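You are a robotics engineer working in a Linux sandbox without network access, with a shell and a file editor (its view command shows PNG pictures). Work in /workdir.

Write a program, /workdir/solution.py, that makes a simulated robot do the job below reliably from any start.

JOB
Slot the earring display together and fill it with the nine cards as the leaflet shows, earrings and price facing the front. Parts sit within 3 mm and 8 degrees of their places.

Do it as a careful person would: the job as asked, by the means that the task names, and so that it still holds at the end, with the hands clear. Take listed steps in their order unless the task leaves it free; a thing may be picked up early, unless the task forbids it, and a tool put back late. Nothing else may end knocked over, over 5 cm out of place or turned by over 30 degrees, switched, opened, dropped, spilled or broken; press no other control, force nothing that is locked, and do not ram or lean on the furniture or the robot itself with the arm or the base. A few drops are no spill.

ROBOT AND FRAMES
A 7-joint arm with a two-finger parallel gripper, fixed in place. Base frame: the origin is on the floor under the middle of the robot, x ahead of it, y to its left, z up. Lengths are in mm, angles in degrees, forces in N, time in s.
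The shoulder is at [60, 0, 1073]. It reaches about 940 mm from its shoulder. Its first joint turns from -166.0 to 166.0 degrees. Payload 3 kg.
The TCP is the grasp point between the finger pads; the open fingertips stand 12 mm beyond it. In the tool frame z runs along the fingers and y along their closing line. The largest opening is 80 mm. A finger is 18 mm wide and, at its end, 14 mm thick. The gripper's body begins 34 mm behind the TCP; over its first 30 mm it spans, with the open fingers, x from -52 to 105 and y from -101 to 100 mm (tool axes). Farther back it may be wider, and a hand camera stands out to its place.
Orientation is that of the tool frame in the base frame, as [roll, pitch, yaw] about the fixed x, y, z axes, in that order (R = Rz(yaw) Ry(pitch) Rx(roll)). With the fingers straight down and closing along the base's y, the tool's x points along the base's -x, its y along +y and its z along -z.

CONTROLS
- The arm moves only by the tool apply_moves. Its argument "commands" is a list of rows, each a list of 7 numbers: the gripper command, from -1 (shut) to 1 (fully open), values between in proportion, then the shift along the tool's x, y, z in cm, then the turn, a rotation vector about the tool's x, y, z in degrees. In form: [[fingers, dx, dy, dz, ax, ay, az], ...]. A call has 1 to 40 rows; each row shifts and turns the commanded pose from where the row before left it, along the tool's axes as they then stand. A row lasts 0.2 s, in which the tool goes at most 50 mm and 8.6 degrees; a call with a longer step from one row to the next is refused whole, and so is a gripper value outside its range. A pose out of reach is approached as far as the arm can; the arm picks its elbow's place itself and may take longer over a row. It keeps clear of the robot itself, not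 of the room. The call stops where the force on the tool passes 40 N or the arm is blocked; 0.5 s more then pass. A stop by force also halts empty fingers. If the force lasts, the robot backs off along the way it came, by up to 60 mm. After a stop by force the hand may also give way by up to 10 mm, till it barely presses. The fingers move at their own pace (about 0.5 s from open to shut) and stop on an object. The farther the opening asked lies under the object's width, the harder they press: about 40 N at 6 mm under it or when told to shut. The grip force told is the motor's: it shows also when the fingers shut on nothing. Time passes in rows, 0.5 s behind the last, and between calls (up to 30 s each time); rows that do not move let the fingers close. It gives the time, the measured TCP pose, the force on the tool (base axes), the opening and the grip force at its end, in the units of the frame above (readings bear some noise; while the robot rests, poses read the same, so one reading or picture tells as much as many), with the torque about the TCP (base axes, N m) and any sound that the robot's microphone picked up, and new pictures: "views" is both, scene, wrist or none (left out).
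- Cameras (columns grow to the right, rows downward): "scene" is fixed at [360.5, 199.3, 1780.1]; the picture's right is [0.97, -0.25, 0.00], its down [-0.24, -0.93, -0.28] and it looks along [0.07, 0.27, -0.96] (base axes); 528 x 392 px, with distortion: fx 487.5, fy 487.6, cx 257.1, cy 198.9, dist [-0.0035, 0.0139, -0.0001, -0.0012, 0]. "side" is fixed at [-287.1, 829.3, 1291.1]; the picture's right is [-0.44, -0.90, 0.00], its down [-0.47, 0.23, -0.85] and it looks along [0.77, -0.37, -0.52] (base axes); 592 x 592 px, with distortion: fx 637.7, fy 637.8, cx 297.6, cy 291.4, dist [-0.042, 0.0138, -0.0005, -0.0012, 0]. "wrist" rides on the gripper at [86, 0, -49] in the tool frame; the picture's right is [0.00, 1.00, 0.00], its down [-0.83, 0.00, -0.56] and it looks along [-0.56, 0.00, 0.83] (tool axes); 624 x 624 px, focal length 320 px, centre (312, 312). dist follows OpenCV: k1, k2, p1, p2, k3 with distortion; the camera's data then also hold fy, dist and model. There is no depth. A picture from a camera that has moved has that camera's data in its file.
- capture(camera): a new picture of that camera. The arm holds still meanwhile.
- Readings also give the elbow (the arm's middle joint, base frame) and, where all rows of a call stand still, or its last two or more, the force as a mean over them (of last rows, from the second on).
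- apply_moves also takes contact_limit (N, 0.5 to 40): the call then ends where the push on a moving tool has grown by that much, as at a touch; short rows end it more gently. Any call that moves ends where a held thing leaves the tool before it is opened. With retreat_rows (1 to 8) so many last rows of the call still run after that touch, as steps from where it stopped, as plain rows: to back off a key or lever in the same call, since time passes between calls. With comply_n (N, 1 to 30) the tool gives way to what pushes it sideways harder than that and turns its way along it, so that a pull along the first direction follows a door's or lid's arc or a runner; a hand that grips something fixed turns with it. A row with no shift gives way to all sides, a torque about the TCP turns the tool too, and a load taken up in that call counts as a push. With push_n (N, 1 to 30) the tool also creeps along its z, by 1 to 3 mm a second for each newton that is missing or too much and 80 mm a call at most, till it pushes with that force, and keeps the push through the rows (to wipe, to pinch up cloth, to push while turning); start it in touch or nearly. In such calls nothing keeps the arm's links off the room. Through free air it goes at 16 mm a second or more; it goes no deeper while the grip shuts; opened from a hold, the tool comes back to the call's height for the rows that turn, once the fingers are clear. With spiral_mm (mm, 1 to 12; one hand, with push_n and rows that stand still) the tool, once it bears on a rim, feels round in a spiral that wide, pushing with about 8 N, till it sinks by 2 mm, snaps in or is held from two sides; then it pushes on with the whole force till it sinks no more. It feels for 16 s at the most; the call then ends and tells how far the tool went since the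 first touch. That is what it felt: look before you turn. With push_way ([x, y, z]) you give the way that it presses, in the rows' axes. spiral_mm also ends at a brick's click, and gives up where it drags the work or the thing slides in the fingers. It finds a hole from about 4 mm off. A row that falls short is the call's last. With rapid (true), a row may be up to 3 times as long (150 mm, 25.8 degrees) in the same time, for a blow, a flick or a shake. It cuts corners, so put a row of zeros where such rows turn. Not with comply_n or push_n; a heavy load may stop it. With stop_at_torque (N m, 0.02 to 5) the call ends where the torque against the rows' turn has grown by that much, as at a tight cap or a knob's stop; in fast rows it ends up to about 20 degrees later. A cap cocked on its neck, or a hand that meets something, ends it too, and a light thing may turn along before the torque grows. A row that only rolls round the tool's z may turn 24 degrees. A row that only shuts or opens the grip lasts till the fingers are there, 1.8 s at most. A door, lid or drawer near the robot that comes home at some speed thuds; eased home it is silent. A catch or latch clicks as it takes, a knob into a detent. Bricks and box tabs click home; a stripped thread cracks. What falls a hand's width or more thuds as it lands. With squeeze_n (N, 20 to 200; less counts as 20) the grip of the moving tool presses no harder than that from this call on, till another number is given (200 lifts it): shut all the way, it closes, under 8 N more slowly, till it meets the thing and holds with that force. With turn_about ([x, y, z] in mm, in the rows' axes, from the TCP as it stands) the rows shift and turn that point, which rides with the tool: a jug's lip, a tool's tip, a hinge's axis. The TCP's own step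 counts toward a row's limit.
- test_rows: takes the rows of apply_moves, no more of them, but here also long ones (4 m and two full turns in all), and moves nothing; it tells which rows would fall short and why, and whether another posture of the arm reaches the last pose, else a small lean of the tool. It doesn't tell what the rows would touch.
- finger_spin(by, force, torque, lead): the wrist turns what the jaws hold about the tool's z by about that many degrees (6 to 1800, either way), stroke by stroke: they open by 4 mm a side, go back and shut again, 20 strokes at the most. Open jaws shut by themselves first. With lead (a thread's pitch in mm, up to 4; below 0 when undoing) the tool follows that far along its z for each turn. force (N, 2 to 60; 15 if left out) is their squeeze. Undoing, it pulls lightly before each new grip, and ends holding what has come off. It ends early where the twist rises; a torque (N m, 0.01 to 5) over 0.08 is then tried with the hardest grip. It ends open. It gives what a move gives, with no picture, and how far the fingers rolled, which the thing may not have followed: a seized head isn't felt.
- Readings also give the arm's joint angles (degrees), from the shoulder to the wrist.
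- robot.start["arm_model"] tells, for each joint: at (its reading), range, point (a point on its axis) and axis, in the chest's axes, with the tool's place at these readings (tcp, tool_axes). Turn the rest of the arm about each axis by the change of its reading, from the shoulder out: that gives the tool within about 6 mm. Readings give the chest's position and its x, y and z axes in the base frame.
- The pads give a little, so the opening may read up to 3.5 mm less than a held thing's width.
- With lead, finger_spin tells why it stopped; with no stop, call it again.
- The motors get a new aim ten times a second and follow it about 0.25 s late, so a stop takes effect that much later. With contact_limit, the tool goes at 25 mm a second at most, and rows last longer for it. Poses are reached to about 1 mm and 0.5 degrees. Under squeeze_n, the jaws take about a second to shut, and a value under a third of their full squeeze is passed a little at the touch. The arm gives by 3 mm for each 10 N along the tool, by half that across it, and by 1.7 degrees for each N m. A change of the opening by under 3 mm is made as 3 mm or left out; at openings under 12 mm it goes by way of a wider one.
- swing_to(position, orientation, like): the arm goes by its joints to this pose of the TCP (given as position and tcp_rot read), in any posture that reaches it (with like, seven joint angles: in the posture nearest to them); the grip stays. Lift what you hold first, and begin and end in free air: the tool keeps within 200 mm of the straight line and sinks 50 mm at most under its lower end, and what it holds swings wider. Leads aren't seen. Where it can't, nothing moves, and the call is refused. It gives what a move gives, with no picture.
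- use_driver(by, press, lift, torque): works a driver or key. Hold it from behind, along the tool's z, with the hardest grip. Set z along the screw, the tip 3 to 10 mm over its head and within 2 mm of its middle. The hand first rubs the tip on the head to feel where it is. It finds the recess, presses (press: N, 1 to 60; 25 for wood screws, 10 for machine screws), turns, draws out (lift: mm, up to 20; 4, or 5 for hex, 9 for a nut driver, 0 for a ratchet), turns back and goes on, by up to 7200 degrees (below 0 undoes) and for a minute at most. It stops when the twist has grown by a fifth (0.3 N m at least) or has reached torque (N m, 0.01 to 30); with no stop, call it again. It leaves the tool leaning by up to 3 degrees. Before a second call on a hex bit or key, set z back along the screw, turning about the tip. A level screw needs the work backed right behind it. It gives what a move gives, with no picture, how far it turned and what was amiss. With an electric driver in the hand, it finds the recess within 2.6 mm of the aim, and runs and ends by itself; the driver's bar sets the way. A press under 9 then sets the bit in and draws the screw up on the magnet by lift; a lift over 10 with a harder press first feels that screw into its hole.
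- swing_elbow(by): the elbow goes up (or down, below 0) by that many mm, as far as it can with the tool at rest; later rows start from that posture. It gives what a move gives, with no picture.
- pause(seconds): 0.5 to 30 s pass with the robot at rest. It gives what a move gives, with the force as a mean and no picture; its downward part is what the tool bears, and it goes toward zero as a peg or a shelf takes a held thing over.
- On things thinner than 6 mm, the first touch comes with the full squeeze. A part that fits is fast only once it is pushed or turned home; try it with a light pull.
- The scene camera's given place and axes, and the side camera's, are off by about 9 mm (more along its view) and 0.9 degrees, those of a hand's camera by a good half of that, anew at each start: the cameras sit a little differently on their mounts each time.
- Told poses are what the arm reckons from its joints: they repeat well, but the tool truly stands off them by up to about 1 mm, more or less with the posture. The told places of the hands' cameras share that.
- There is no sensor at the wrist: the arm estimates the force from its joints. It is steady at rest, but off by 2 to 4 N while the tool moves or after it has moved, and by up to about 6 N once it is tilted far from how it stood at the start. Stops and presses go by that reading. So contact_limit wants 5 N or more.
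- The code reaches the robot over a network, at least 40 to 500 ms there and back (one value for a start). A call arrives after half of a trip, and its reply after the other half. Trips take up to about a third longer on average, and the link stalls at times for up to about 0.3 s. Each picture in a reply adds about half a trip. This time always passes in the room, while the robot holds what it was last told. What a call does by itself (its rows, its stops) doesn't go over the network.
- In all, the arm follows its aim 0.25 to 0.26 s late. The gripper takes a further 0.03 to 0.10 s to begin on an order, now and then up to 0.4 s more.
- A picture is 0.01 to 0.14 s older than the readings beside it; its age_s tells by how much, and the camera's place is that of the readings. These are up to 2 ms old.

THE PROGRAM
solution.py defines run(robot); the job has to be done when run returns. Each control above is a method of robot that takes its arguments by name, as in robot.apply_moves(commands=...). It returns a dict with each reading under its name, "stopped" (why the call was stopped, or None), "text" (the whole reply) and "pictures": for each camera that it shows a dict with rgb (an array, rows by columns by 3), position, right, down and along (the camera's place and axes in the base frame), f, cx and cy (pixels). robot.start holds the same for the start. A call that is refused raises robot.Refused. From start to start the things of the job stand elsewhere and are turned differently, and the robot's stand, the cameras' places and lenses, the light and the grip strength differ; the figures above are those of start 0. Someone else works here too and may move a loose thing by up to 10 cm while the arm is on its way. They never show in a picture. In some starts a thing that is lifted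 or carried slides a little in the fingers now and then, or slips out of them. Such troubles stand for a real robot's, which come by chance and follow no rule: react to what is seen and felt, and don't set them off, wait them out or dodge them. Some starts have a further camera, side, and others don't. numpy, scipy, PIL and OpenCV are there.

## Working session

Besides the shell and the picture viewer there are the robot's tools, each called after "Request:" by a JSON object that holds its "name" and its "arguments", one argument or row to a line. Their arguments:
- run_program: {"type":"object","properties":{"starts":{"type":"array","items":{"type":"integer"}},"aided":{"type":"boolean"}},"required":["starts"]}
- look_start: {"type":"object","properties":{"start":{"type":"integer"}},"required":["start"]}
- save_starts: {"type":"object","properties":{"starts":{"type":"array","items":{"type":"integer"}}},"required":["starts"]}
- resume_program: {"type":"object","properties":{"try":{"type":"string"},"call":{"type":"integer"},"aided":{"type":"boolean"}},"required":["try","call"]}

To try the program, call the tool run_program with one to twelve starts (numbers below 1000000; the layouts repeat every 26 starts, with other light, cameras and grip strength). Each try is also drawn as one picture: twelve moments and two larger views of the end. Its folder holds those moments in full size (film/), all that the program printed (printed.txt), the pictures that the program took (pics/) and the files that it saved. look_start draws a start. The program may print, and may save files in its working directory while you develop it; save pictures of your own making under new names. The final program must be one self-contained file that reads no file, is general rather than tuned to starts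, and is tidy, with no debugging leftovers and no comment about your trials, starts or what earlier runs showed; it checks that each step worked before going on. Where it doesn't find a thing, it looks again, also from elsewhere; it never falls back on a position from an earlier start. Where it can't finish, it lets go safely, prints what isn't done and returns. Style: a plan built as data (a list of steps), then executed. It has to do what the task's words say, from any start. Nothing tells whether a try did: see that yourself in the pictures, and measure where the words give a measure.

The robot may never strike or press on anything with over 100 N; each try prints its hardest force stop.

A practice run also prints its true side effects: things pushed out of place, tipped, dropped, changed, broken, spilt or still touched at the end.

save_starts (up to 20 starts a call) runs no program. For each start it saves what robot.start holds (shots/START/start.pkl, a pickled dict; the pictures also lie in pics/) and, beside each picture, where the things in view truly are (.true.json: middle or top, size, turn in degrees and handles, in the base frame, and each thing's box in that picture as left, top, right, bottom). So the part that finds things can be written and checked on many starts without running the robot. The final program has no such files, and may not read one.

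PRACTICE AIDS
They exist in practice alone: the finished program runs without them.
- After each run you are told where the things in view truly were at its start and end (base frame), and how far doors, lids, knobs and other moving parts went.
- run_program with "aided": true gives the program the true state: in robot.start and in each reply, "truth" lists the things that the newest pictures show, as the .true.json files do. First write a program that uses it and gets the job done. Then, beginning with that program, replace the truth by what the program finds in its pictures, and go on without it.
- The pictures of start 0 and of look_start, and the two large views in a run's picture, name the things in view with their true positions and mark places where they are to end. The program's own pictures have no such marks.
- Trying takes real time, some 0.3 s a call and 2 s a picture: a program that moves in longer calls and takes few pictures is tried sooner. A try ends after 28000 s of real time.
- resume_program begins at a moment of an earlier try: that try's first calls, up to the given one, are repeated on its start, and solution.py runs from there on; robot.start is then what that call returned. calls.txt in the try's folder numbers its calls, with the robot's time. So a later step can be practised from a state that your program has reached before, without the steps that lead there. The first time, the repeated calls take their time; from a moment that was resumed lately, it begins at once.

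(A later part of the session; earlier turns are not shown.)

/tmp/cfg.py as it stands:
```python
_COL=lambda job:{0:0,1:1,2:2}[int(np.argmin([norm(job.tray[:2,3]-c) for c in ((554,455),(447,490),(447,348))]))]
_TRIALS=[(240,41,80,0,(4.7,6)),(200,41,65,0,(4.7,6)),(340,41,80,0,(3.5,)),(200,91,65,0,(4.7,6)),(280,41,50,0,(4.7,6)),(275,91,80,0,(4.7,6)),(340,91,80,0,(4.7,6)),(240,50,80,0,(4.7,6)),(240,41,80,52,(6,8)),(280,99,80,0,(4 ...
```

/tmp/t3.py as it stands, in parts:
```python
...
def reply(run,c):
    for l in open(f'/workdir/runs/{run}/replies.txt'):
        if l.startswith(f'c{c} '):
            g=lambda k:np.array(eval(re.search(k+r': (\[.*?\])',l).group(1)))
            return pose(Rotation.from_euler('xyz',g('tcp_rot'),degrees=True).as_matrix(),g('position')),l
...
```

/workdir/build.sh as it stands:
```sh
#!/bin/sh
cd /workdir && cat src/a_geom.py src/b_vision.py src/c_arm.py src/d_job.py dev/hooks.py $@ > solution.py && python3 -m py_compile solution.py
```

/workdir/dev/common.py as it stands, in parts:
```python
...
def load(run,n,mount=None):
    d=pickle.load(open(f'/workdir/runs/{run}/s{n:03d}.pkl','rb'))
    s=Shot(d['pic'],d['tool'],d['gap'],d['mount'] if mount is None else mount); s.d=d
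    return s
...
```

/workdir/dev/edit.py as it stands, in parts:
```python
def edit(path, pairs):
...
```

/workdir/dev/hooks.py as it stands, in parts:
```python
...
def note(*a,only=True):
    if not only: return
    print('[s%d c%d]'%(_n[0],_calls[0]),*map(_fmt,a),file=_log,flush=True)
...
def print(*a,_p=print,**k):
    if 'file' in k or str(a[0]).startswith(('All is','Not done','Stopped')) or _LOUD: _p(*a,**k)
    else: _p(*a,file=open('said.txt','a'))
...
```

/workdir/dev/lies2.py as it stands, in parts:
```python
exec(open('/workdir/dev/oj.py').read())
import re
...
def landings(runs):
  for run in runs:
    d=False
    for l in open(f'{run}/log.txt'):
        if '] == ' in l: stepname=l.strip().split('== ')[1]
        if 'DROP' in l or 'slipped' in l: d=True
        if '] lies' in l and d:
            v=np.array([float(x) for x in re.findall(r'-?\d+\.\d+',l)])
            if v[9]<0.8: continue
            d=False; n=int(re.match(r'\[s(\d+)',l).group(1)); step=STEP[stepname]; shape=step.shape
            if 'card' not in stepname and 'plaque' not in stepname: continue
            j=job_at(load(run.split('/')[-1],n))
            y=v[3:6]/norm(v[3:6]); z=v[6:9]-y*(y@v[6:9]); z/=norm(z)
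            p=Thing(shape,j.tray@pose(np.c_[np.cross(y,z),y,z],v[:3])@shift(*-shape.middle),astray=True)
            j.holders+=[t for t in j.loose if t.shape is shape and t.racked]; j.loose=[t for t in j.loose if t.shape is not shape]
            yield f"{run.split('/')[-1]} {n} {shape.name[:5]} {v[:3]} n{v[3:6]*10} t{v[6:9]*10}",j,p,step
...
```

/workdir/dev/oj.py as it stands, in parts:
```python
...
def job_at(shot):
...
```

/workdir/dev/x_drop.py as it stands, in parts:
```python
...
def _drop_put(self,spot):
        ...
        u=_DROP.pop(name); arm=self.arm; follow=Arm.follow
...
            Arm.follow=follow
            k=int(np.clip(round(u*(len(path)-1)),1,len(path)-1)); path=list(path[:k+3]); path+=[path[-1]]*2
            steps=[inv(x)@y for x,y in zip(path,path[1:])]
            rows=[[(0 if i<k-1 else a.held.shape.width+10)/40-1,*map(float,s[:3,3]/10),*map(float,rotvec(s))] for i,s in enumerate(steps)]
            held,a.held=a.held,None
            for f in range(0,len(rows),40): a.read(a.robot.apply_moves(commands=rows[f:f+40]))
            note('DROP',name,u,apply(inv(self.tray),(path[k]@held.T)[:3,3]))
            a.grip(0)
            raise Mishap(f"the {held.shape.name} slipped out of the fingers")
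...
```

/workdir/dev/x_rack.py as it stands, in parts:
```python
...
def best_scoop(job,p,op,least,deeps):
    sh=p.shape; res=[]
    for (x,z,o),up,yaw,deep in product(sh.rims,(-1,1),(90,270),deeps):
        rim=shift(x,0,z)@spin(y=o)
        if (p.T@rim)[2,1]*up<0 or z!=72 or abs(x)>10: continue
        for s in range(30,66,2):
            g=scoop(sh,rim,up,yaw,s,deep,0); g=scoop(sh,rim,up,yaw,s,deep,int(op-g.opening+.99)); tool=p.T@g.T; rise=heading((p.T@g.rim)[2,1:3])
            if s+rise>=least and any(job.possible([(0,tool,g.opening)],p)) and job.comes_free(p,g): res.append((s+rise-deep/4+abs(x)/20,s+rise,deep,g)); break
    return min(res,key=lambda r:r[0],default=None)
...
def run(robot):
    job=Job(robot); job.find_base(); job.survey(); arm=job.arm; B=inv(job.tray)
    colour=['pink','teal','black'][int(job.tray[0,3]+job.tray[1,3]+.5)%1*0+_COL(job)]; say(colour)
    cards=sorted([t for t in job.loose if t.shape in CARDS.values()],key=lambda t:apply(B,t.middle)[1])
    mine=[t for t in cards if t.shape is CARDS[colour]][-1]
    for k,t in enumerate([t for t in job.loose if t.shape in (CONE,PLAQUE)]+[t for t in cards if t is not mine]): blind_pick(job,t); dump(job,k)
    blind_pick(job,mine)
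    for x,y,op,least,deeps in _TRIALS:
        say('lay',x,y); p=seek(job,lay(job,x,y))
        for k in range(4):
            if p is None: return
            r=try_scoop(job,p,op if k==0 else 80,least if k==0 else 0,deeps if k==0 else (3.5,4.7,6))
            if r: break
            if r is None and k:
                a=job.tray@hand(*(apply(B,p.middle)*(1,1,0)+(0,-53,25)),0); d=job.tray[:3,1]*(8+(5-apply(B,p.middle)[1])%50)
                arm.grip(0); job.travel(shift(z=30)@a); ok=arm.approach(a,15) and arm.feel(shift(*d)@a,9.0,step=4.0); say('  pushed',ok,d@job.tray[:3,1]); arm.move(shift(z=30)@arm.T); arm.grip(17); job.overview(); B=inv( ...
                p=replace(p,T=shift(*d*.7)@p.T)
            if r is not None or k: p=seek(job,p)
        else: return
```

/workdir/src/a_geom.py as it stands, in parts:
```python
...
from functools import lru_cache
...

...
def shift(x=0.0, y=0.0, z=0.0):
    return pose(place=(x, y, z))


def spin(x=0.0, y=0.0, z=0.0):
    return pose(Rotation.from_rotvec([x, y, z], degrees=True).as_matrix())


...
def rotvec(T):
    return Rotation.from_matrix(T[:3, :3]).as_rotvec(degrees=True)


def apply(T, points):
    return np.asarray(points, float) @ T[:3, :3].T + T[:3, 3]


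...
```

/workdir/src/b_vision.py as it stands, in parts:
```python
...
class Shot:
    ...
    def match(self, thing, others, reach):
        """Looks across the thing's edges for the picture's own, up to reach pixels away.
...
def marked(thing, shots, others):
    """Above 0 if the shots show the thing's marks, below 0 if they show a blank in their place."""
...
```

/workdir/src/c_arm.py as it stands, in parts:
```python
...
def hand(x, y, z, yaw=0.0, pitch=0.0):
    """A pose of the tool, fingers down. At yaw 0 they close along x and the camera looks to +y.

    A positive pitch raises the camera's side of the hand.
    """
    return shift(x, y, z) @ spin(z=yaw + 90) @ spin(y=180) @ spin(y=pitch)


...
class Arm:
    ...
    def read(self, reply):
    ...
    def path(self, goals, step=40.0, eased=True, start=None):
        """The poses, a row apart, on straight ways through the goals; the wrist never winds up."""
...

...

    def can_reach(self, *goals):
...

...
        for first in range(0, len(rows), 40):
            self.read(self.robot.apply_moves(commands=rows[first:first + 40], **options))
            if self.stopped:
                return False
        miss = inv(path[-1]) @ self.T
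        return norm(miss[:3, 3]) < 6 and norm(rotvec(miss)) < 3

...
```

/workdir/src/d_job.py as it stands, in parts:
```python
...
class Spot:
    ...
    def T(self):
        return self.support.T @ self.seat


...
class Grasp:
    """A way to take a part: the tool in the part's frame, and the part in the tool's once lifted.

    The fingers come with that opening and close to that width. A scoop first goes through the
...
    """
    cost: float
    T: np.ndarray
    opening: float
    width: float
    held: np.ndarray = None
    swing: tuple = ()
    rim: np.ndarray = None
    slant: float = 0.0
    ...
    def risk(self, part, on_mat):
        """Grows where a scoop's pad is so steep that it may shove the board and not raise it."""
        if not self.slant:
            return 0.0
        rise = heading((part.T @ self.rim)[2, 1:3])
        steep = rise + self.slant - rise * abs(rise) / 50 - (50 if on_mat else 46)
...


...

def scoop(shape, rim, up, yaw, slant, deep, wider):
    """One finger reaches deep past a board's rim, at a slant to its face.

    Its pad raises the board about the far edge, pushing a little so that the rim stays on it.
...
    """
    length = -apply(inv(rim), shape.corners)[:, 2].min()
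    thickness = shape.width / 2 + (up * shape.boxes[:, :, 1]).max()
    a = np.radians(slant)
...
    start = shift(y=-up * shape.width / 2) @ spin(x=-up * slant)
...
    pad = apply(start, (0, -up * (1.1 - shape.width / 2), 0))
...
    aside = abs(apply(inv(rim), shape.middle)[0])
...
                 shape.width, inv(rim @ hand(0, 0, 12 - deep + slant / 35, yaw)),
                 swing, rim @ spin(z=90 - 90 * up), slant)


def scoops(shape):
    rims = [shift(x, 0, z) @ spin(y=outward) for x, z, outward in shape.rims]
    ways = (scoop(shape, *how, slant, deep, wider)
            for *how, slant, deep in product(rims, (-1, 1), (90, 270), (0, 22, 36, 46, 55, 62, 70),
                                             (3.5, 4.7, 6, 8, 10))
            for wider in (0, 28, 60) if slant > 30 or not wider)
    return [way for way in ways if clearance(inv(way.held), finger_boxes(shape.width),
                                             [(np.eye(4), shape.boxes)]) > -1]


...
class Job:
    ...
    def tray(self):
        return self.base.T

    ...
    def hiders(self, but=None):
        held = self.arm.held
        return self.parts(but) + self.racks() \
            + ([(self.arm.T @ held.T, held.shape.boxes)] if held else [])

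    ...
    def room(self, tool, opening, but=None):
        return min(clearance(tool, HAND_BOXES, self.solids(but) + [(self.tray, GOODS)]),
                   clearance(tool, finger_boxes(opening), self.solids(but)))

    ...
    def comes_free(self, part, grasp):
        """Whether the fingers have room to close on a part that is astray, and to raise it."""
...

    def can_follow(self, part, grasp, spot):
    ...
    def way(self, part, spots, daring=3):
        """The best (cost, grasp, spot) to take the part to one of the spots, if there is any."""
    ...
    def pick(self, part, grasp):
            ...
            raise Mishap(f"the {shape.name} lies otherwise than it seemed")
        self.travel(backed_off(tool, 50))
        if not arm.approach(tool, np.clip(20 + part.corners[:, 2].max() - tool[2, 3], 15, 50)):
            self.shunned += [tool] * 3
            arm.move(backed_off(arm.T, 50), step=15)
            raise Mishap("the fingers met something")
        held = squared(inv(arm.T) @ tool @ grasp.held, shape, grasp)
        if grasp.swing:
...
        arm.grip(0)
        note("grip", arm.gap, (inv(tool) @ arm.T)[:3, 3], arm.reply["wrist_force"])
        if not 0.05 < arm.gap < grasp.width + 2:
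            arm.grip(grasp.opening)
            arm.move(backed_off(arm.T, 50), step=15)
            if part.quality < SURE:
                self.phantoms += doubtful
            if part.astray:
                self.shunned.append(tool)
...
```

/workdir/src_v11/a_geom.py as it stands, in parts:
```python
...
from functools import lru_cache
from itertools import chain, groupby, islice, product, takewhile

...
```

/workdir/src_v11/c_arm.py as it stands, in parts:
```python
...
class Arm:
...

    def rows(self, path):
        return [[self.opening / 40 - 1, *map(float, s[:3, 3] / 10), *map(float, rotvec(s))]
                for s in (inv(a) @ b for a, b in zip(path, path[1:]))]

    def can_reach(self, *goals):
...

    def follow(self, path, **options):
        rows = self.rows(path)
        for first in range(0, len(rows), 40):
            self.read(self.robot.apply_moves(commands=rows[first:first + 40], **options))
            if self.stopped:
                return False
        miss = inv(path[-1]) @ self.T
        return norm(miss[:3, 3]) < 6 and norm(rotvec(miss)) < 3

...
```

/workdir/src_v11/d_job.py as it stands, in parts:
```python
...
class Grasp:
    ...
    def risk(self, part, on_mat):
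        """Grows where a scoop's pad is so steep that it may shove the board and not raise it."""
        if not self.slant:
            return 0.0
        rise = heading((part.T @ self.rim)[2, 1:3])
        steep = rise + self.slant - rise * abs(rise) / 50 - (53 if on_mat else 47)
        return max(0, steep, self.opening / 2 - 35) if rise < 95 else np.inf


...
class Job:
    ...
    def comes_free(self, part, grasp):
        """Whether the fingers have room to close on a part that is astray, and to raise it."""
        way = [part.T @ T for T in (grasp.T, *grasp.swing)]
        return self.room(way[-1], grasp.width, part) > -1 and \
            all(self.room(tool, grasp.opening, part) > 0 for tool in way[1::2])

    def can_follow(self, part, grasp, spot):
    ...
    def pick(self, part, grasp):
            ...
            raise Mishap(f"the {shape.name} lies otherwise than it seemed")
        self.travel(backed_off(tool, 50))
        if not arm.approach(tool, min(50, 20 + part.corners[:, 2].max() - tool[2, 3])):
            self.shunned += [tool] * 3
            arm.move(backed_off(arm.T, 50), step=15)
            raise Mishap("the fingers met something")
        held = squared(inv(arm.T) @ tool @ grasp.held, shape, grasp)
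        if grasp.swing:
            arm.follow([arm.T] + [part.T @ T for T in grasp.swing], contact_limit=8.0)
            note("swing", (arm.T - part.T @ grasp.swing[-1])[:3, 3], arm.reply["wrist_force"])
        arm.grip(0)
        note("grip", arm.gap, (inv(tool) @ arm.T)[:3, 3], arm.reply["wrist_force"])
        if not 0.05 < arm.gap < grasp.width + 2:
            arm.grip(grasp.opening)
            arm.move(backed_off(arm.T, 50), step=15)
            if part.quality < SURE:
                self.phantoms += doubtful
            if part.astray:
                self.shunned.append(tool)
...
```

```bash
cd /workdir && python3 - <<'EOF'
exec(open('dev/edit.py').read())
edit('src/d_job.py',[
(("def scoop(shape, rim","def scoops(shape):"),'''def scoop(shape, rim, up, yaw, slant, deep, wider):
    """One finger reaches deep past a board's rim, at a slant to its face.

    Its pad raises the board about the far edge, pushing a little so that the rim stays on it.
    The wider the fingers open, the farther the hand can lean before it meets the table. They
    close only once the board lies almost flat against the pad, which stays put meanwhile.
    """
    length = -apply(inv(rim), shape.corners)[:, 2].min()
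    thickness = shape.width / 2 + (up * shape.boxes[:, :, 1]).max()
    a = np.radians(slant)
    narrow = (thickness + 1 + deep * np.sin(a)) / np.cos(a) + 7
    openings = np.linspace(min(80, narrow + wider), narrow, 1 + wider // 6)
    start = shift(y=-up * shape.width / 2) @ spin(x=-up * slant)
    tools = [start @ hand(0, up * (opening / 2 - 1.1), 12 - deep, yaw) for opening in openings]
    pad = apply(start, (0, -up * (1.1 - shape.width / 2), 0))
    raised = np.arcsin(max(0, np.sin(a) - (narrow - shape.width) / 2 * np.cos(a) / length))
    arc = [rim @ shift(*(0, up * length * np.sin(b), length * (np.cos(b) - 1) - push) - pad)
           for b, push in np.linspace((0, 1), (raised, 1 + 4 * a), 8)]
    swing = [(T @ tools[0], openings[0]) for T in arc] + list(zip(arc[-1] @ tools, openings))
    aside = abs(apply(inv(rim), shape.middle)[0])
    return Grasp(5 + slant / 8 + wider / 20 + 70 / deep + aside / 4, rim @ tools[0], openings[0],
                 shape.width, inv(rim @ hand(0, 0, 12 - deep + slant / 35, yaw)),
                 swing, rim @ spin(z=90 - 90 * up), slant)


'''),
("""        return max(0, steep, self.opening / 2 - 35) if rise < 95 else np.inf""","""        return max(0, steep) if rise < 95 else np.inf"""),
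("(52 if on_mat else 47)","(50 if on_mat else 46)"),
("""            arm.follow([arm.T] + [part.T @ T for T in grasp.swing], contact_limit=8.0)
            note("swing", (arm.T - part.T @ grasp.swing[-1])[:3, 3], arm.reply["wrist_force"])
""","""            swing, openings = zip(*grasp.swing)
            arm.follow([arm.T, *part.T @ swing], openings, contact_limit=8.0)
            note("swing", (arm.T - part.T @ swing[-1])[:3, 3], arm.reply["wrist_force"])
"""),
("""        way = [part.T @ T for T in (grasp.T, *grasp.swing)]
        return self.room(way[-1], grasp.width, part) > -1 and \\
            all(self.room(tool, grasp.opening, part) > 0 for tool in way[1::2])
""","""        way = [(grasp.T, grasp.opening), *grasp.swing]
        return self.room(part.T @ way[-1][0], grasp.width, part) > -1 and \\
            all(self.room(part.T @ T, opening, part) > 0 for T, opening in way[1::2])
"""),
("""    The fingers come with that opening and close to that width. A scoop first goes through the
    poses of its swing, one pad at that slant under the rim (z outward, y the way it is raised).
""","""    The fingers come with that opening and close to that width. A scoop first goes through the
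    (pose, opening) of its swing, one pad at that slant under the rim (z outward, y upward).
"""),
])
edit('src/c_arm.py',[
("""    def rows(self, path):
        return [[self.opening / 40 - 1, *map(float, s[:3, 3] / 10), *map(float, rotvec(s))]
                for s in (inv(a) @ b for a, b in zip(path, path[1:]))]
""","""    def rows(self, path, openings=None):
        steps = (inv(a) @ b for a, b in zip(path, path[1:]))
        return [np.r_[opening / 40 - 1, step[:3, 3] / 10, rotvec(step)].tolist()
                for step, opening in zip(steps, openings or repeat(self.opening))]
"""),
("""    def follow(self, path, **options):
        rows = self.rows(path)
""","""    def follow(self, path, openings=None, **options):
        rows = self.rows(path, openings)
"""),
])
edit('src/a_geom.py',[("from itertools import chain, groupby, islice, product, takewhile","from itertools import chain, groupby, islice, product, repeat, takewhile")])
edit('dev/x_rack.py',[("g=scoop(sh,rim,up,yaw,s,deep,op-g.opening)","g=scoop(sh,rim,up,yaw,s,deep,int(op-g.opening+.99))"),
("""d=-job.tray[:3,1]*(11+max(8,(apply(B,p.middle)[1]-8)%50))""","""d=job.tray[:3,1]*(8+(5-apply(B,p.middle)[1])%50)"""),
("+(0,50,25)),0)","+(0,-53,25)),0)"),
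])
edit('dev/x_drop.py',[("def dropping(a,path,**o):","def dropping(a,path,*oo,**o):")])
EOF
sed -n '/^def right_way_round/,/^def \|^# ---/p' src/b_vision.py; ./build.sh dev/x_rack.py /tmp/cfg.py; grep -c . runs/064_start2/calls.txt
```

```text
def right_way_round(thing, shots, others, expected):
    """The flip of the thing that its marks bear out, or else the one nearest to the expected."""
    def merit(flipped):
        return marked(flipped, shots, others) + 0.015 * np.trace(expected[:3, :3].T @ flipped.T[:3, :3])

    flips = [replace(thing, T=thing.T @ flip) for flip in thing.shape.flips]
    return max(flips, key=merit) if thing.shape.marks else thing


def hunt(shape, shots, alike, unlike, region, cell=2.0):
161
```

Request:
{"name": "run_program", "arguments": {
  "starts": [2,10]
}}

```text
start 2: the program ran to its end; ended at 984 s after 401 calls; force stops 0; side effects: ed card00 on the floor; ed card01 on the floor; ed card02 on the floor; ed card10 on the floor; ed card11 on the floor; ed card12 on the floor; picture: runs/065_start2/film.png
truly, at the start (base frame, mm): stepped side middle [289.0, 720.0, 805.0], turned -135.0 degrees; stepped side middle [320.0, 752.0, 805.0], turned -135.0 degrees; slotted rail middle [192.0, 619.0, 769.0], turned -44.0 degrees; pink display card middle [582.0, 343.0, 795.0], turned -45.0 degrees; teal display card middle [636.0, 289.0, 795.0], turned -45.0 degrees; black display card middle [689.0, 236.0, 795.0], turned -45.0 degrees; slotted rail middle [223.0, 651.0, 769.0], turned -46.0 degrees; teal display card middle [671.0, 325.0, 795.0], turned -45.0 degrees; black display card middle [725.0, 271.0, 795.0], turned -45.0 degrees; pink display card middle [618.0, 378.0, 795.0], turned -45.0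 degrees; slotted rail middle [255.0, 682.0, 769.0], turned -45.0 degrees; black display card middle [760.0, 307.0, 795.0], turned -45.0 degrees; pink display card middle [653.0, 414.0, 795.0], turned -45.0 degrees; teal display card middle [707.0, 360.0, 795.0], turned -45.0 degrees; price plaque middle [603.0, 257.0, 776.0], turned -45.0 degrees; ring cone middle [582.0, 224.0, 784.0], turned -156.0 degrees
truly, at the end (base frame, mm): stepped side middle [289.0, 720.0, 805.0], turned -135.0 degrees; stepped side middle [320.0, 752.0, 805.0], turned -135.0 degrees; slotted rail middle [192.0, 619.0, 769.0], turned -44.0 degrees; pink display card middle [62.0, 500.0, 3.0], turned 149.0 degrees; teal display card middle [4.0, 504.0, 4.0], turned -35.0 degrees; black display card middle [304.0, 702.0, 3.0], turned 27.0 degrees; slotted rail middle [224.0, 651.0, 769.0], turned -46.0 degrees; teal display card middle [49.0, 573.0, 3.0], turned 114.0 degrees; black display card middle [39.0, 335.0, 3.0], turned -165.0 degrees; pink display card middle [-31.0, 450.0, 5.0], turned -54.0 degrees; slotted rail middle [255.0, 682.0, 769.0], turned -45.0 degrees; black display card middle [89.0, 271.0, 3.0], turned 170.0 degrees; pink display card middle [0.0, 472.0, 10.0], turned -30.0 degrees; teal display card middle [634.0, 336.0, 769.0], turned -44.0 degrees; price plaque middle [234.0, 559.0, 776.0], turned -44.0 degrees; ring cone middle [253.0, 602.0, 796.0], turned -163.0 degrees
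teal
lay 240 41
  at (241.7 12.0 14.3) (0.0 0.1 1.0) (0.0 -1.0 0.1) 0.99
  scoop abs 45.94 deep 6.00 open 80 FAILED the fingers missed the teal card 80.00
  at (241.1 32.3 14.9) (-0.0 -0.1 1.0) (0.0 -1.0 -0.1) 0.95
  none 80
  pushed True 30.74
  at (241.9 39.1 15.3) (0.0 0.0 1.0) (0.0 -1.0 0.0) 0.85
  none 80
  pushed True 23.93
  at (242.1 55.1 15.0) (-0.0 0.1 1.0) (0.0 -1.0 0.1) 0.98
  scoop abs 50.75 deep 3.50 open 80 HELD 0.30
lay 200 41
  at (200.0 8.9 14.8) (0.0 0.1 1.0) (0.0 -1.0 0.1) 0.99
  scoop abs 48.67 deep 6.00 open 65 HELD 0.30
lay 340 41
  at (338.4 8.4 14.3) (-0.0 0.1 1.0) (-0.0 -1.0 0.1) 0.95
  scoop abs 44.31 deep 3.50 open 80 HELD 0.30
lay 200 91
  at (199.9 58.5 14.5) (0.0 0.1 1.0) (0.0 -1.0 0.1) 0.97
  scoop abs 54.73 deep 4.70 open 65 HELD 0.30
lay 280 41
  at (281.3 8.6 14.7) (-0.0 0.1 1.0) (-0.0 -1.0 0.1) 0.99
  scoop abs 52.61 deep 6.00 open 50 FAILED the fingers missed the teal card 50.80
  at (278.6 30.8 14.7) (0.0 -0.1 1.0) (0.0 -1.0 -0.1) 0.97
  none 80
  pushed True 32.19
  at (279.3 38.1 14.7) (-0.0 -0.0 1.0) (0.0 -1.0 -0.0) 0.95
  none 80
  pushed True 24.94
  at (279.2 54.6 14.8) (0.0 0.1 1.0) (0.0 -1.0 0.1) 0.96
  scoop abs 52.70 deep 6.00 open 80 HELD 0.30
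lay 275 91
  at (276.4 58.5 14.4) (-0.0 0.1 1.0) (-0.0 -1.0 0.1) 0.95
  scoop abs 52.63 deep 6.00 open 80 HELD 0.30
lay 340 91
  at (338.6 58.3 14.4) (0.0 0.1 1.0) (-0.0 -1.0 0.1) 0.96
  scoop abs 52.03 deep 4.70 open 80 HELD 0.60
lay 240 50
  at (241.1 17.8 11.8) (0.0 -0.0 1.0) (0.0 -1.0 -0.0) 0.98
  none 80
  scoop abs 61.63 deep 3.50 open 80 FAILED the fingers missed the teal card 80.00
  at (241.0 20.5 11.8) (0.0 -0.0 1.0) (0.0 -1.0 -0.0) 0.95
  scoop abs 61.69 deep 3.50 open 80 FAILED the fingers missed the teal card 80.00
  at (241.1 23.0 11.0) (-0.0 0.0 1.0) (0.0 -1.0 0.0) 0.91
  none 80
  pushed True 39.95
  at (240.7 22.3 11.4) (-0.0 -0.0 1.0) (0.0 -1.0 -0.0) 0.99

start 10: the program ran to its end; ended at 649 s after 286 calls; force stops 0; side effects: ed card00 on the floor; ed card01 on the floor; ed card02 on the floor; ed card10 on the floor; ed card11 on the floor; ed card12 on the floor; picture: runs/065_start10/film.png
truly, at the start (base frame, mm): stepped side middle [288.0, 578.0, 805.0], turned -135.0 degrees; stepped side middle [320.0, 610.0, 805.0], turned -135.0 degrees; slotted rail middle [192.0, 477.0, 769.0], turned -44.0 degrees; pink display card middle [582.0, 202.0, 795.0], turned -45.0 degrees; teal display card middle [636.0, 148.0, 795.0], turned -45.0 degrees; black display card middle [689.0, 95.0, 795.0], turned -45.0 degrees; slotted rail middle [223.0, 509.0, 769.0], turned -46.0 degrees; teal display card middle [671.0, 183.0, 795.0], turned -45.0 degrees; black display card middle [725.0, 130.0, 795.0], turned -45.0 degrees; pink display card middle [618.0, 237.0, 795.0], turned -45.0 degrees; slotted rail middle [255.0, 541.0, 769.0], turned -45.0 degrees; black display card middle [760.0, 165.0, 795.0], turned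 -45.0 degrees; pink display card middle [653.0, 272.0, 795.0], turned -45.0 degrees; teal display card middle [707.0, 219.0, 795.0], turned -45.0 degrees; price plaque middle [603.0, 115.0, 776.0], turned -45.0 degrees; ring cone middle [817.0, 88.0, 763.0], turned -129.0 degrees
truly, at the end (base frame, mm): stepped side middle [288.0, 578.0, 805.0], turned -135.0 degrees; stepped side middle [320.0, 610.0, 805.0], turned -135.0 degrees; slotted rail middle [192.0, 477.0, 769.0], turned -44.0 degrees; pink display card middle [128.0, 215.0, 29.0], turned -31.0 degrees; teal display card middle [93.0, 265.0, 3.0], turned 172.0 degrees; black display card middle [47.0, 354.0, 3.0], turned 86.0 degrees; slotted rail middle [223.0, 509.0, 769.0], turned -46.0 degrees; teal display card middle [15.0, 358.0, 7.0], turned -114.0 degrees; black display card middle [-31.0, 356.0, 3.0], turned -138.0 degrees; pink display card middle [130.0, 295.0, 4.0], turned 67.0 degrees; slotted rail middle [255.0, 541.0, 769.0], turned -45.0 degrees; black display card middle [688.0, 188.0, 772.0], turned -45.0 degrees; pink display card middle [-120.0, 478.0, 3.0], turned -52.0 degrees; teal display card middle [5.0, 338.0, 10.0], turned 0.0 degrees; price plaque middle [128.0, 299.0, 9.0], turned -55.0 degrees; ring cone middle [817.0, 88.0, 763.0], turned -129.0 degrees
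black
lay 240 41
  at (240.3 12.8 14.1) (-0.0 0.1 1.0) (0.0 -1.0 0.1) 0.96
  scoop abs 44.31 deep 4.70 open 80 FAILED the fingers missed the black card 80.10
  at (241.3 33.8 14.8) (0.0 -0.1 1.0) (0.1 -1.0 -0.1) 0.95
  none 80
  pushed True 29.18
  at (243.9 56.5 14.6) (-0.0 0.1 1.0) (0.0 -1.0 0.1) 0.96
  scoop abs 51.08 deep 4.70 open 80 HELD 0.30
lay 200 41
  at (199.4 9.2 14.4) (-0.0 0.1 1.0) (-0.0 -1.0 0.1) 0.98
  scoop abs 48.88 deep 6.00 open 65 HELD 0.60
lay 340 41
  at (339.4 8.7 14.4) (-0.0 0.1 1.0) (0.0 -1.0 0.1) 0.97
  scoop abs 42.89 deep 3.50 open 80 HELD 0.60
lay 200 91
  at (199.8 60.1 14.5) (-0.0 0.1 1.0) (-0.0 -1.0 0.1) 0.97
  scoop abs 48.70 deep 4.70 open 65 HELD 0.60
lay 280 41
  at (279.8 8.8 14.3) (-0.0 0.1 1.0) (-0.0 -1.0 0.1) 0.96
  scoop abs 50.99 deep 4.70 open 50 FAILED the fingers missed the black card 50.70
  at (282.1 29.1 14.0) (-0.0 -0.1 1.0) (0.1 -1.0 -0.1) 0.96
  none 80
  pushed False 33.91
  at (282.1 32.4 14.8) (-0.0 -0.1 1.0) (0.1 -1.0 -0.1) 0.97
  none 80
  pushed True 30.60
  at (281.8 42.0 15.3) (-0.0 -0.0 1.0) (0.1 -1.0 -0.0) 0.91
  none 80
  pushed True 21.01
  at (284.5 55.6 14.8) (-0.0 0.1 1.0) (0.0 -1.0 0.1) 0.96
```

```bash
cd /workdir && sed -n '/^def marked/,/^def right_way/p' src/b_vision.py; sed -n '/^def first_hit/,/^def /p;/^class Shot/,/^def /p' src/b_vision.py; cat > /tmp/e.py <<'EOF'
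exec(open('/workdir/dev/oj.py').read())
import re,glob,sys
np.set_printoptions(precision=2,suppress=True)
for d in sorted(glob.glob('/workdir/runs/06[12]_*')):
    run=d.split('/')[-1]; last=None
    for l in open(d+'/log.txt'):
        m=re.match(r'\[s(\d+) c\d+\] lies',l)
        if not m: continue
        v=[float(x) for x in re.findall(r'-?\d+\.\d+',l)]; n=int(m.group(1))
        if v[9]<.8 or last is not None and norm(np.array(v[:6])-last)<3 and v[5]*last[5]>0: continue
        last=np.array(v[:6])
        try: j=job_at(load(run,n+1))
        except Exception: continue
        c=[t for t in j.loose if t.astray and norm(apply(inv(j.tray),t.middle)-v[:3])<3]
        if not c: continue
        p=c[0]; shots=[load(run,k) for k in (n-2,n-1,n)]
        print(run[4:],n,p.shape.name[:4],np.round(v[:3]),'nz%.1f'%v[5],np.array([marked(replace(p,T=p.T@f),shots,j.hiders(p)) for f in p.shape.flips]))
EOF
python3 /tmp/e.py
```

```text
def marked(thing, shots, others):
    """Above 0 if the shots show the thing's marks, below 0 if they show a blank in their place."""
    points, normal = thing.shape.marks
    points, evidence = apply(thing.T, points), 0.0
    for shot in shots:
        shown = shot.open_to_view(thing, points, others)
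        if between(shot.camera[:3, 3] - points.mean(0), thing.T[:3, :3] @ normal) < 72 \
                and shown.mean() > 0.5:
            green = np.log(shot.lookup(shot.soft, shot.project(points[shown]))[:, 1] + 10)
            evidence += min(np.ptp(np.percentile(green, (10, 90))) - 0.15, 0.15)
    return evidence


def right_way_round(thing, shots, others, expected):
def first_hit(eye, rays, solids, margin=0.0):
    """After how many of its lengths each ray meets one of the solids, grown by margin."""
    first = np.full(len(rays), np.inf)
    for T, boxes in solids:
        start, ray = apply(inv(T), eye), rays @ T[:3, :3]
        ray = np.where(np.abs(ray) < 1e-9, 1e-9, ray)[:, None]
        a, b = (boxes[:, 0] - margin - start) / ray, (boxes[:, 1] + margin - start) / ray
        near, far = np.minimum(a, b).max(2), np.maximum(a, b).min(2)
        first = np.minimum(first, np.where((near < far) & (far > 0), near, np.inf).min(1))
    return first


def facing(sight, n1, n2):
class Shot:
    """A picture of the hand camera; mount corrects the camera's told place."""

    def __init__(self, picture, tool, gap, mount):
        self.rgb, self.f = picture["rgb"], picture["f"]
        self.centre = np.array([picture["cx"], picture["cy"]]) - 0.5
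        self.size = np.array(self.rgb.shape[1::-1])
        self.told, self.tool, self.mount = told_camera(picture), tool, mount
        self.fingers = (tool, finger_boxes(gap))
        self.soft = cv2.GaussianBlur(self.rgb.astype(np.float32), (0, 0), 0.7)
        self.edges, self.scale = edge_maps(self.soft)
        self.cache = {}

    @property
    def camera(self):
        return self.told @ self.mount

    def project(self, points, camera=None):
        camera = self.camera if camera is None else camera
        q = (points - camera[:3, 3]) @ camera[:3, :3]
        return q[..., :2] / np.maximum(q[..., 2:], 1.0) * self.f + self.centre

    def inside(self, pixels, border=4):
        return ((pixels > border) & (pixels < self.size - 1 - border)).all(-1)

    def lookup(self, image, pixels, *layer):
        x, y = np.moveaxis(np.clip(np.rint(pixels), 0, self.size - 1).astype(int), -1, 0)
        return image[(*layer, y, x)]

    def mask(self, colour):
        if colour not in self.cache:
            self.cache[colour] = colour_mask(self.rgb, colour)
        return self.cache[colour]

    def open_to_view(self, thing, points, others):
        eye = self.camera[:3, 3]
        rack = [thing.rack] if thing.racked else []
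        seen = self.inside(self.project(points))
        seen &= first_hit(eye, points - eye, [self.fingers] + others + rack, 1.2) > 1
        return seen & (thing.shape.convex or first_hit(eye, points - eye, [thing.solid], -0.75) > 1)

    def pixels(self, poses, local):
        """Where the points show, for each of many poses."""
        view = np.float32(inv(self.camera) @ poses)
        q = view[:, :3] @ np.float32(np.c_[local, np.ones(len(local))].T)
        return (q[:, :2] / np.maximum(q[:, 2:], 1.0)).transpose(0, 2, 1) * self.f + self.centre

    def colour_share(self, colour, spots, poses):
        """For poses that lie close together: how many of the spots in view have the colour."""
        sight = (inv(typical(poses)) @ self.camera)[0, :3, 3] - spots[:, 0]
        shown = (sight * spots[:, 1]).sum(1) > 0.1 * norm(sight, axis=1)
        pixels = self.pixels(poses, spots[shown, 0])
        inside = self.inside(pixels)
        return (self.lookup(self.mask(colour), pixels) & inside).sum(1) / \
            np.maximum(inside.sum(1), 2.5)

    def edge_share(self, samples, poses, close=True):
        """For each pose, how much of the edges in view the picture shows.

        Of poses that lie close together, one tells for all which edges those are.
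        """
        usual = typical(poses) if close else poses
        shown, outline = facing((inv(usual) @ self.camera)[:, None, :3, 3] - samples[0], *samples[2:])
        local, along = samples[:2, shown.any(0)]
        weight = (shown * (0.4 + 0.6 * outline))[:, shown.any(0)]
        way = self.pixels(usual, local + 0.5 * along) - self.pixels(usual, local)
        layer = np.rint(np.arctan2(way[..., 1], way[..., 0]) / (np.pi / 8)).astype(int) % 8
        pixels = self.pixels(poses, local)
        return (self.lookup(self.edges, pixels, layer) * self.inside(pixels) * weight).sum(1) / \
            np.maximum(weight.sum(1), 1)

    def depth_map(self, solids):
        pixels = grid(*(np.arange(1, n, 3) for n in self.size))
        rays = np.c_[(pixels - self.centre) / self.f, np.ones(len(pixels))] @ self.camera[:3, :3].T
        depth = first_hit(self.camera[:3, 3], rays, solids, 0.5).reshape((self.size + 1) // 3).T
        return cv2.resize(np.float32(depth), tuple(self.size), interpolation=cv2.INTER_NEAREST)

    def votes(self, colour, points, alike, unlike):
        """0 to 1: how much speaks for a thing of this colour at each point.

        The colour counts for less in front of known solids that are alike, and where it may
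        just be shade on the mat.
        """
        alike, unlike = self.depth_map(alike), self.depth_map([self.fingers] + unlike)
        shown = np.float32(self.mask(colour) * (1 - 0.7 * self.mask("mat")))
        votes = 0.15 + np.where(alike < unlike, 0.65, 0.85) * cv2.GaussianBlur(shown, (0, 0), 1)
        pixels, depth = self.project(points), apply(inv(self.camera), points)[:, 2]
        seen = self.inside(pixels) & (depth < self.lookup(np.minimum(alike, unlike), pixels) + 3)
        return np.where(seen, self.lookup(votes, pixels), 0.62)

    def match(self, thing, others, reach):
        """Looks across the thing's edges for the picture's own, up to reach pixels away.

        Gives the edge points in the thing's frame, the pixels found, the directions across,
        which were found, and which lie on the outline.
        """
        shape = thing.shape
        local, along, n1, n2 = shape.samples(np.clip(shape.radius / 25, 1.5, 3.0))
        R = thing.T[:3, :3].T
        points = apply(thing.T, local)
        shown, outline = facing(self.camera[:3, 3] - points, n1 @ R, n2 @ R)
        shown[shown] = self.open_to_view(thing, points[shown], others)
        local, points, along = local[shown], points[shown], along[shown] @ R
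        if not len(local):
            return local, np.zeros((0, 2)), np.zeros((0, 2)), shown[shown], shown[shown]
        pixels = self.project(points)
        way = self.project(points + 0.1 * along) - pixels
        way /= norm(way, axis=1, keepdims=True) + 1e-9
        across = way[:, ::-1] * (-1, 1)
        t = span(reach + 1, 0.5)
        line = pixels[:, None] + t[:, None] * across[:, None]
        profile = sum(cv2.remap(self.soft, (line + k * way[:, None]).astype(np.float32), None,
                                cv2.INTER_LINEAR, borderMode=cv2.BORDER_REPLICATE)
                      for k in (-1, 0, 1)) / 3
        profile = profile / (profile.mean(1, keepdims=True) + 25) @ self.scale
        slope, t = norm(profile[:, 2:] - profile[:, :-2], axis=2), t[2:-2]
        a, b, c = slope[:, :-2], slope[:, 1:-1], slope[:, 2:]
        peaks = np.where((b >= a) & (b >= c), np.log1p(b) * np.exp(-(t / reach) ** 2 * 0.7), 0)
        i, k = np.arange(len(b)), peaks.argmax(1)
        a, b, c = a[i, k], b[i, k], c[i, k]
        found = (peaks[i, k] > 0) & (b > 1.5)
        offset = t[k] + 0.25 * (a - c) / np.minimum(a - 2 * b + c, -1e-6)
        return local, pixels + np.where(found, offset, 0)[:, None] * across, across, found, \
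            outline[shown]


def solve(residuals, start, sigmas, softness):
start60 34 blac [345.  27.  15.] nz1.0 [ 0.   -0.38  0.   -0.38]
start60 38 blac [267.  26.  14.] nz1.0 [ 0.   -0.39  0.   -0.35]
start60 42 blac [187.  21.  14.] nz1.0 [ 0.  -0.3  0.   0. ]
start60 58 blac [153.  18.   9.] nz-1.0 [ 0.13  0.   -0.17  0.  ]
start60 78 blac [160.  12.  14.] nz0.9 [ 0.   -0.17  0.   -0.38]
start62 137 blac [151.  -9.  11.] nz-0.9 [0.2  0.   0.17 0.  ]
start62 149 blac [-333.  -93.    1.] nz-1.0 [ 0.45  0.   -0.35  0.  ]
start62 177 pink [158.  50.  16.] nz1.0 [ 0.   -0.12  0.    0.  ]
start62 189 pink [168. -94.   5.] nz1.0 [ 0.   -0.39  0.   -0.39]
start62 193 pink [ 168. -104.    5.] nz1.0 [ 0.   -0.37  0.   -0.38]
start62 197 pink [ 233. -103.    5.] nz1.0 [ 0.   -0.41  0.   -0.4 ]
start62 201 pink [ 221. -106.    5.] nz1.0 [ 0.   -0.36  0.   -0.4 ]
start62 205 pink [ 229. -116.    5.] nz1.0 [ 0.   -0.39  0.   -0.36]
start62 230 blac [-289.  -99.    1.] nz-1.0 [ 0.45  0.   -0.35  0.  ]
start62 234 blac [-291. -124.    0.] nz-1.0 [ 0.45  0.   -0.35  0.  ]
start62 255 blac [-291. -115.    1.] nz-1.0 [ 0.45  0.   -0.35  0.  ]
start62 259 blac [-291. -124.    0.] nz-1.0 [ 0.45  0.   -0.35  0.  ]
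start63 85 pink [163. -53.   8.] nz1.0 [ 0.   -0.32  0.   -0.37]
start63 472 teal [140.  29.  16.] nz1.0 [ 0.   -0.05  0.   -0.4 ]
start63 612 blac [231.  48.  15.] nz1.0 [ 0.   -0.32  0.   -0.33]
start63 624 blac [152.  51.  17.] nz1.0 [ 0.   -0.19  0.   -0.15]
start63 656 blac [179.  45.  15.] nz1.0 [ 0.   -0.19  0.   -0.29]
start63 718 blac [153.  44.  18.] nz1.0 [ 0.   -0.25  0.   -0.04]
start63 722 blac [140.  37.  19.] nz1.0 [ 0.   -0.18  0.   -0.06]
start63 755 blac [148.  35.  19.] nz1.0 [ 0.   -0.04  0.   -0.18]
start63 759 blac [139.  29.  19.] nz1.0 [ 0.   -0.18  0.   -0.09]
start63 800 pink [167. -54.   8.] nz1.0 [ 0.   -0.34  0.   -0.38]
start63 812 pink [169. -59.   4.] nz1.0 [ 0.   -0.3   0.   -0.37]
start63 1081 teal [135.  22.  15.] nz0.9 [ 0.   -0.08  0.   -0.32]
start64 92 pink [ 56. -16.  64.] nz0.1 [0.15 0.   0.   0.  ]
start64 143 teal [146.   1.  24.] nz0.8 [ 0.   -0.33  0.   -0.19]
start64 155 teal [-239.  -94.    4.] nz1.0 [ 0.   -0.36  0.   -0.38]
start64 183 blac [ 96.  17. 111.] nz0.2 [0.15 0.   0.   0.  ]
start64 203 teal [-235. -123.    4.] nz1.0 [ 0.   -0.37  0.   -0.39]
start67 108 pink [199.   8.  15.] nz1.0 [ 0.   -0.39  0.   -0.4 ]
start67 147 blac [154.  25.  14.] nz-1.0 [0.45 0.   0.   0.  ]
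start67 158 pink [179.  11.  14.] nz1.0 [ 0.    0.    0.   -0.41]
start67 248 pink [156.  37.  15.] nz-0.9 [0.3 0.  0.  0. ]
start67 454 pink [-312.  -98.    1.] nz-1.0 [ 0.2   0.   -0.41  0.  ]
start67 470 pink [-311. -124.    1.] nz-1.0 [ 0.29  0.   -0.42  0.  ]
start67 482 pink [166. -88.   5.] nz1.0 [ 0.   -0.38  0.   -0.4 ]
start67 486 pink [ 162. -106.    5.] nz1.0 [ 0.   -0.39  0.   -0.4 ]
start67 511 pink [ 162. -103.    4.] nz1.0 [ 0.   -0.38  0.   -0.4 ]
start67 515 pink [ 226. -104.    5.] nz1.0 [ 0.   -0.41  0.   -0.41]
start67 569 pink [ 234. -119.    5.] nz1.0 [ 0.  -0.4  0.  -0.4]
start68 85 pink [198. -42.  12.] nz1.0 [ 0.   -0.41  0.   -0.39]
start68 139 pink [222.  26.  15.] nz1.0 [ 0.   -0.39  0.   -0.36]
start68 144 pink [177.  25.  15.] nz1.0 [ 0.   -0.38  0.   -0.38]
start68 151 pink [197. -51.   9.] nz1.0 [ 0.   -0.42  0.   -0.38]
start68 155 pink [169.  24.  15.] nz1.0 [ 0.   -0.39  0.   -0.39]
start68 167 pink [190. -62.   7.] nz1.0 [ 0.   -0.41  0.   -0.41]
start68 207 pink [190. -66.   7.] nz1.0 [ 0.   -0.4   0.   -0.41]
start68 223 pink [186. -73.   6.] nz1.0 [ 0.   -0.39  0.   -0.41]
start68 309 blac [302.  -8.  15.] nz1.0 [ 0.   -0.38  0.   -0.39]
start71 129 pink [200.  58.  15.] nz1.0 [ 0.   -0.4   0.   -0.41]
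start71 183 teal [191.  35.  18.] nz1.0 [ 0.   -0.4   0.   -0.37]
start71 187 teal [138.  20.  18.] nz1.0 [ 0.   -0.    0.   -0.14]
start71 191 teal [138.  14.  18.] nz1.0 [ 0.    0.02  0.   -0.22]
start71 195 teal [139.   8.  18.] nz-1.0 [ 0.11  0.   -0.4   0.  ]
start71 207 teal [141.   1.  17.] nz-1.0 [ 0.09  0.   -0.38  0.  ]
start71 211 teal [140.  -2.  17.] nz-1.0 [ 0.21  0.   -0.4   0.  ]
start71 268 pink [149.  64.  13.] nz1.0 [ 0.   -0.16  0.   -0.12]
start71 509 pink [150.  58.  13.] nz-1.0 [ 0.07  0.   -0.2   0.  ]
start71 618 pink [149.  58.  13.] nz-1.0 [ 0.05  0.   -0.22  0.  ]
start71 629 pink [150.  58.  13.] nz1.0 [ 0.   -0.2   0.    0.04]
start71 665 teal [142.  -5.  16.] nz-1.0 [ 0.19  0.   -0.39  0.  ]
start71 669 teal [139.  -9.  16.] nz-1.0 [ 0.09  0.   -0.39  0.  ]
start73 93 teal [ 83. -86.  29.] nz0.6 [ 0.   -0.4   0.   -0.31]
start73 105 teal [164. -85.   5.] nz1.0 [ 0.   -0.41  0.   -0.4 ]
start73 210 blac [293.  43.  15.] nz1.0 [ 0.   -0.37  0.   -0.34]
start73 214 blac [216.  39.  15.] nz1.0 [ 0.   -0.34  0.   -0.36]
start73 268 blac [178.  40.  15.] nz1.0 [ 0.   -0.3   0.   -0.35]
start76 85 pink [ 64. -57.  43.] nz0.9 [ 0.   -0.29  0.   -0.37]
start76 140 teal [58. 21. 94.] nz0.3 [0. 0. 0. 0.]
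start76 170 blac [320.   9.  15.] nz1.0 [ 0.   -0.25  0.   -0.26]
start76 195 blac [243.  13.  15.] nz1.0 [ 0.   -0.27  0.   -0.27]
start76 199 blac [164.  18.  12.] nz1.0 [0. 0. 0. 0.]
start76 204 blac [158.  18.  11.] nz-1.0 [ 0.06  0.   -0.06  0.  ]
start76 216 blac [158.  18.  10.] nz1.0 [ 0.   -0.06  0.    0.06]
start76 248 blac [155.  17.  10.] nz-1.0 [ 0.07  0.   -0.09  0.  ]
```

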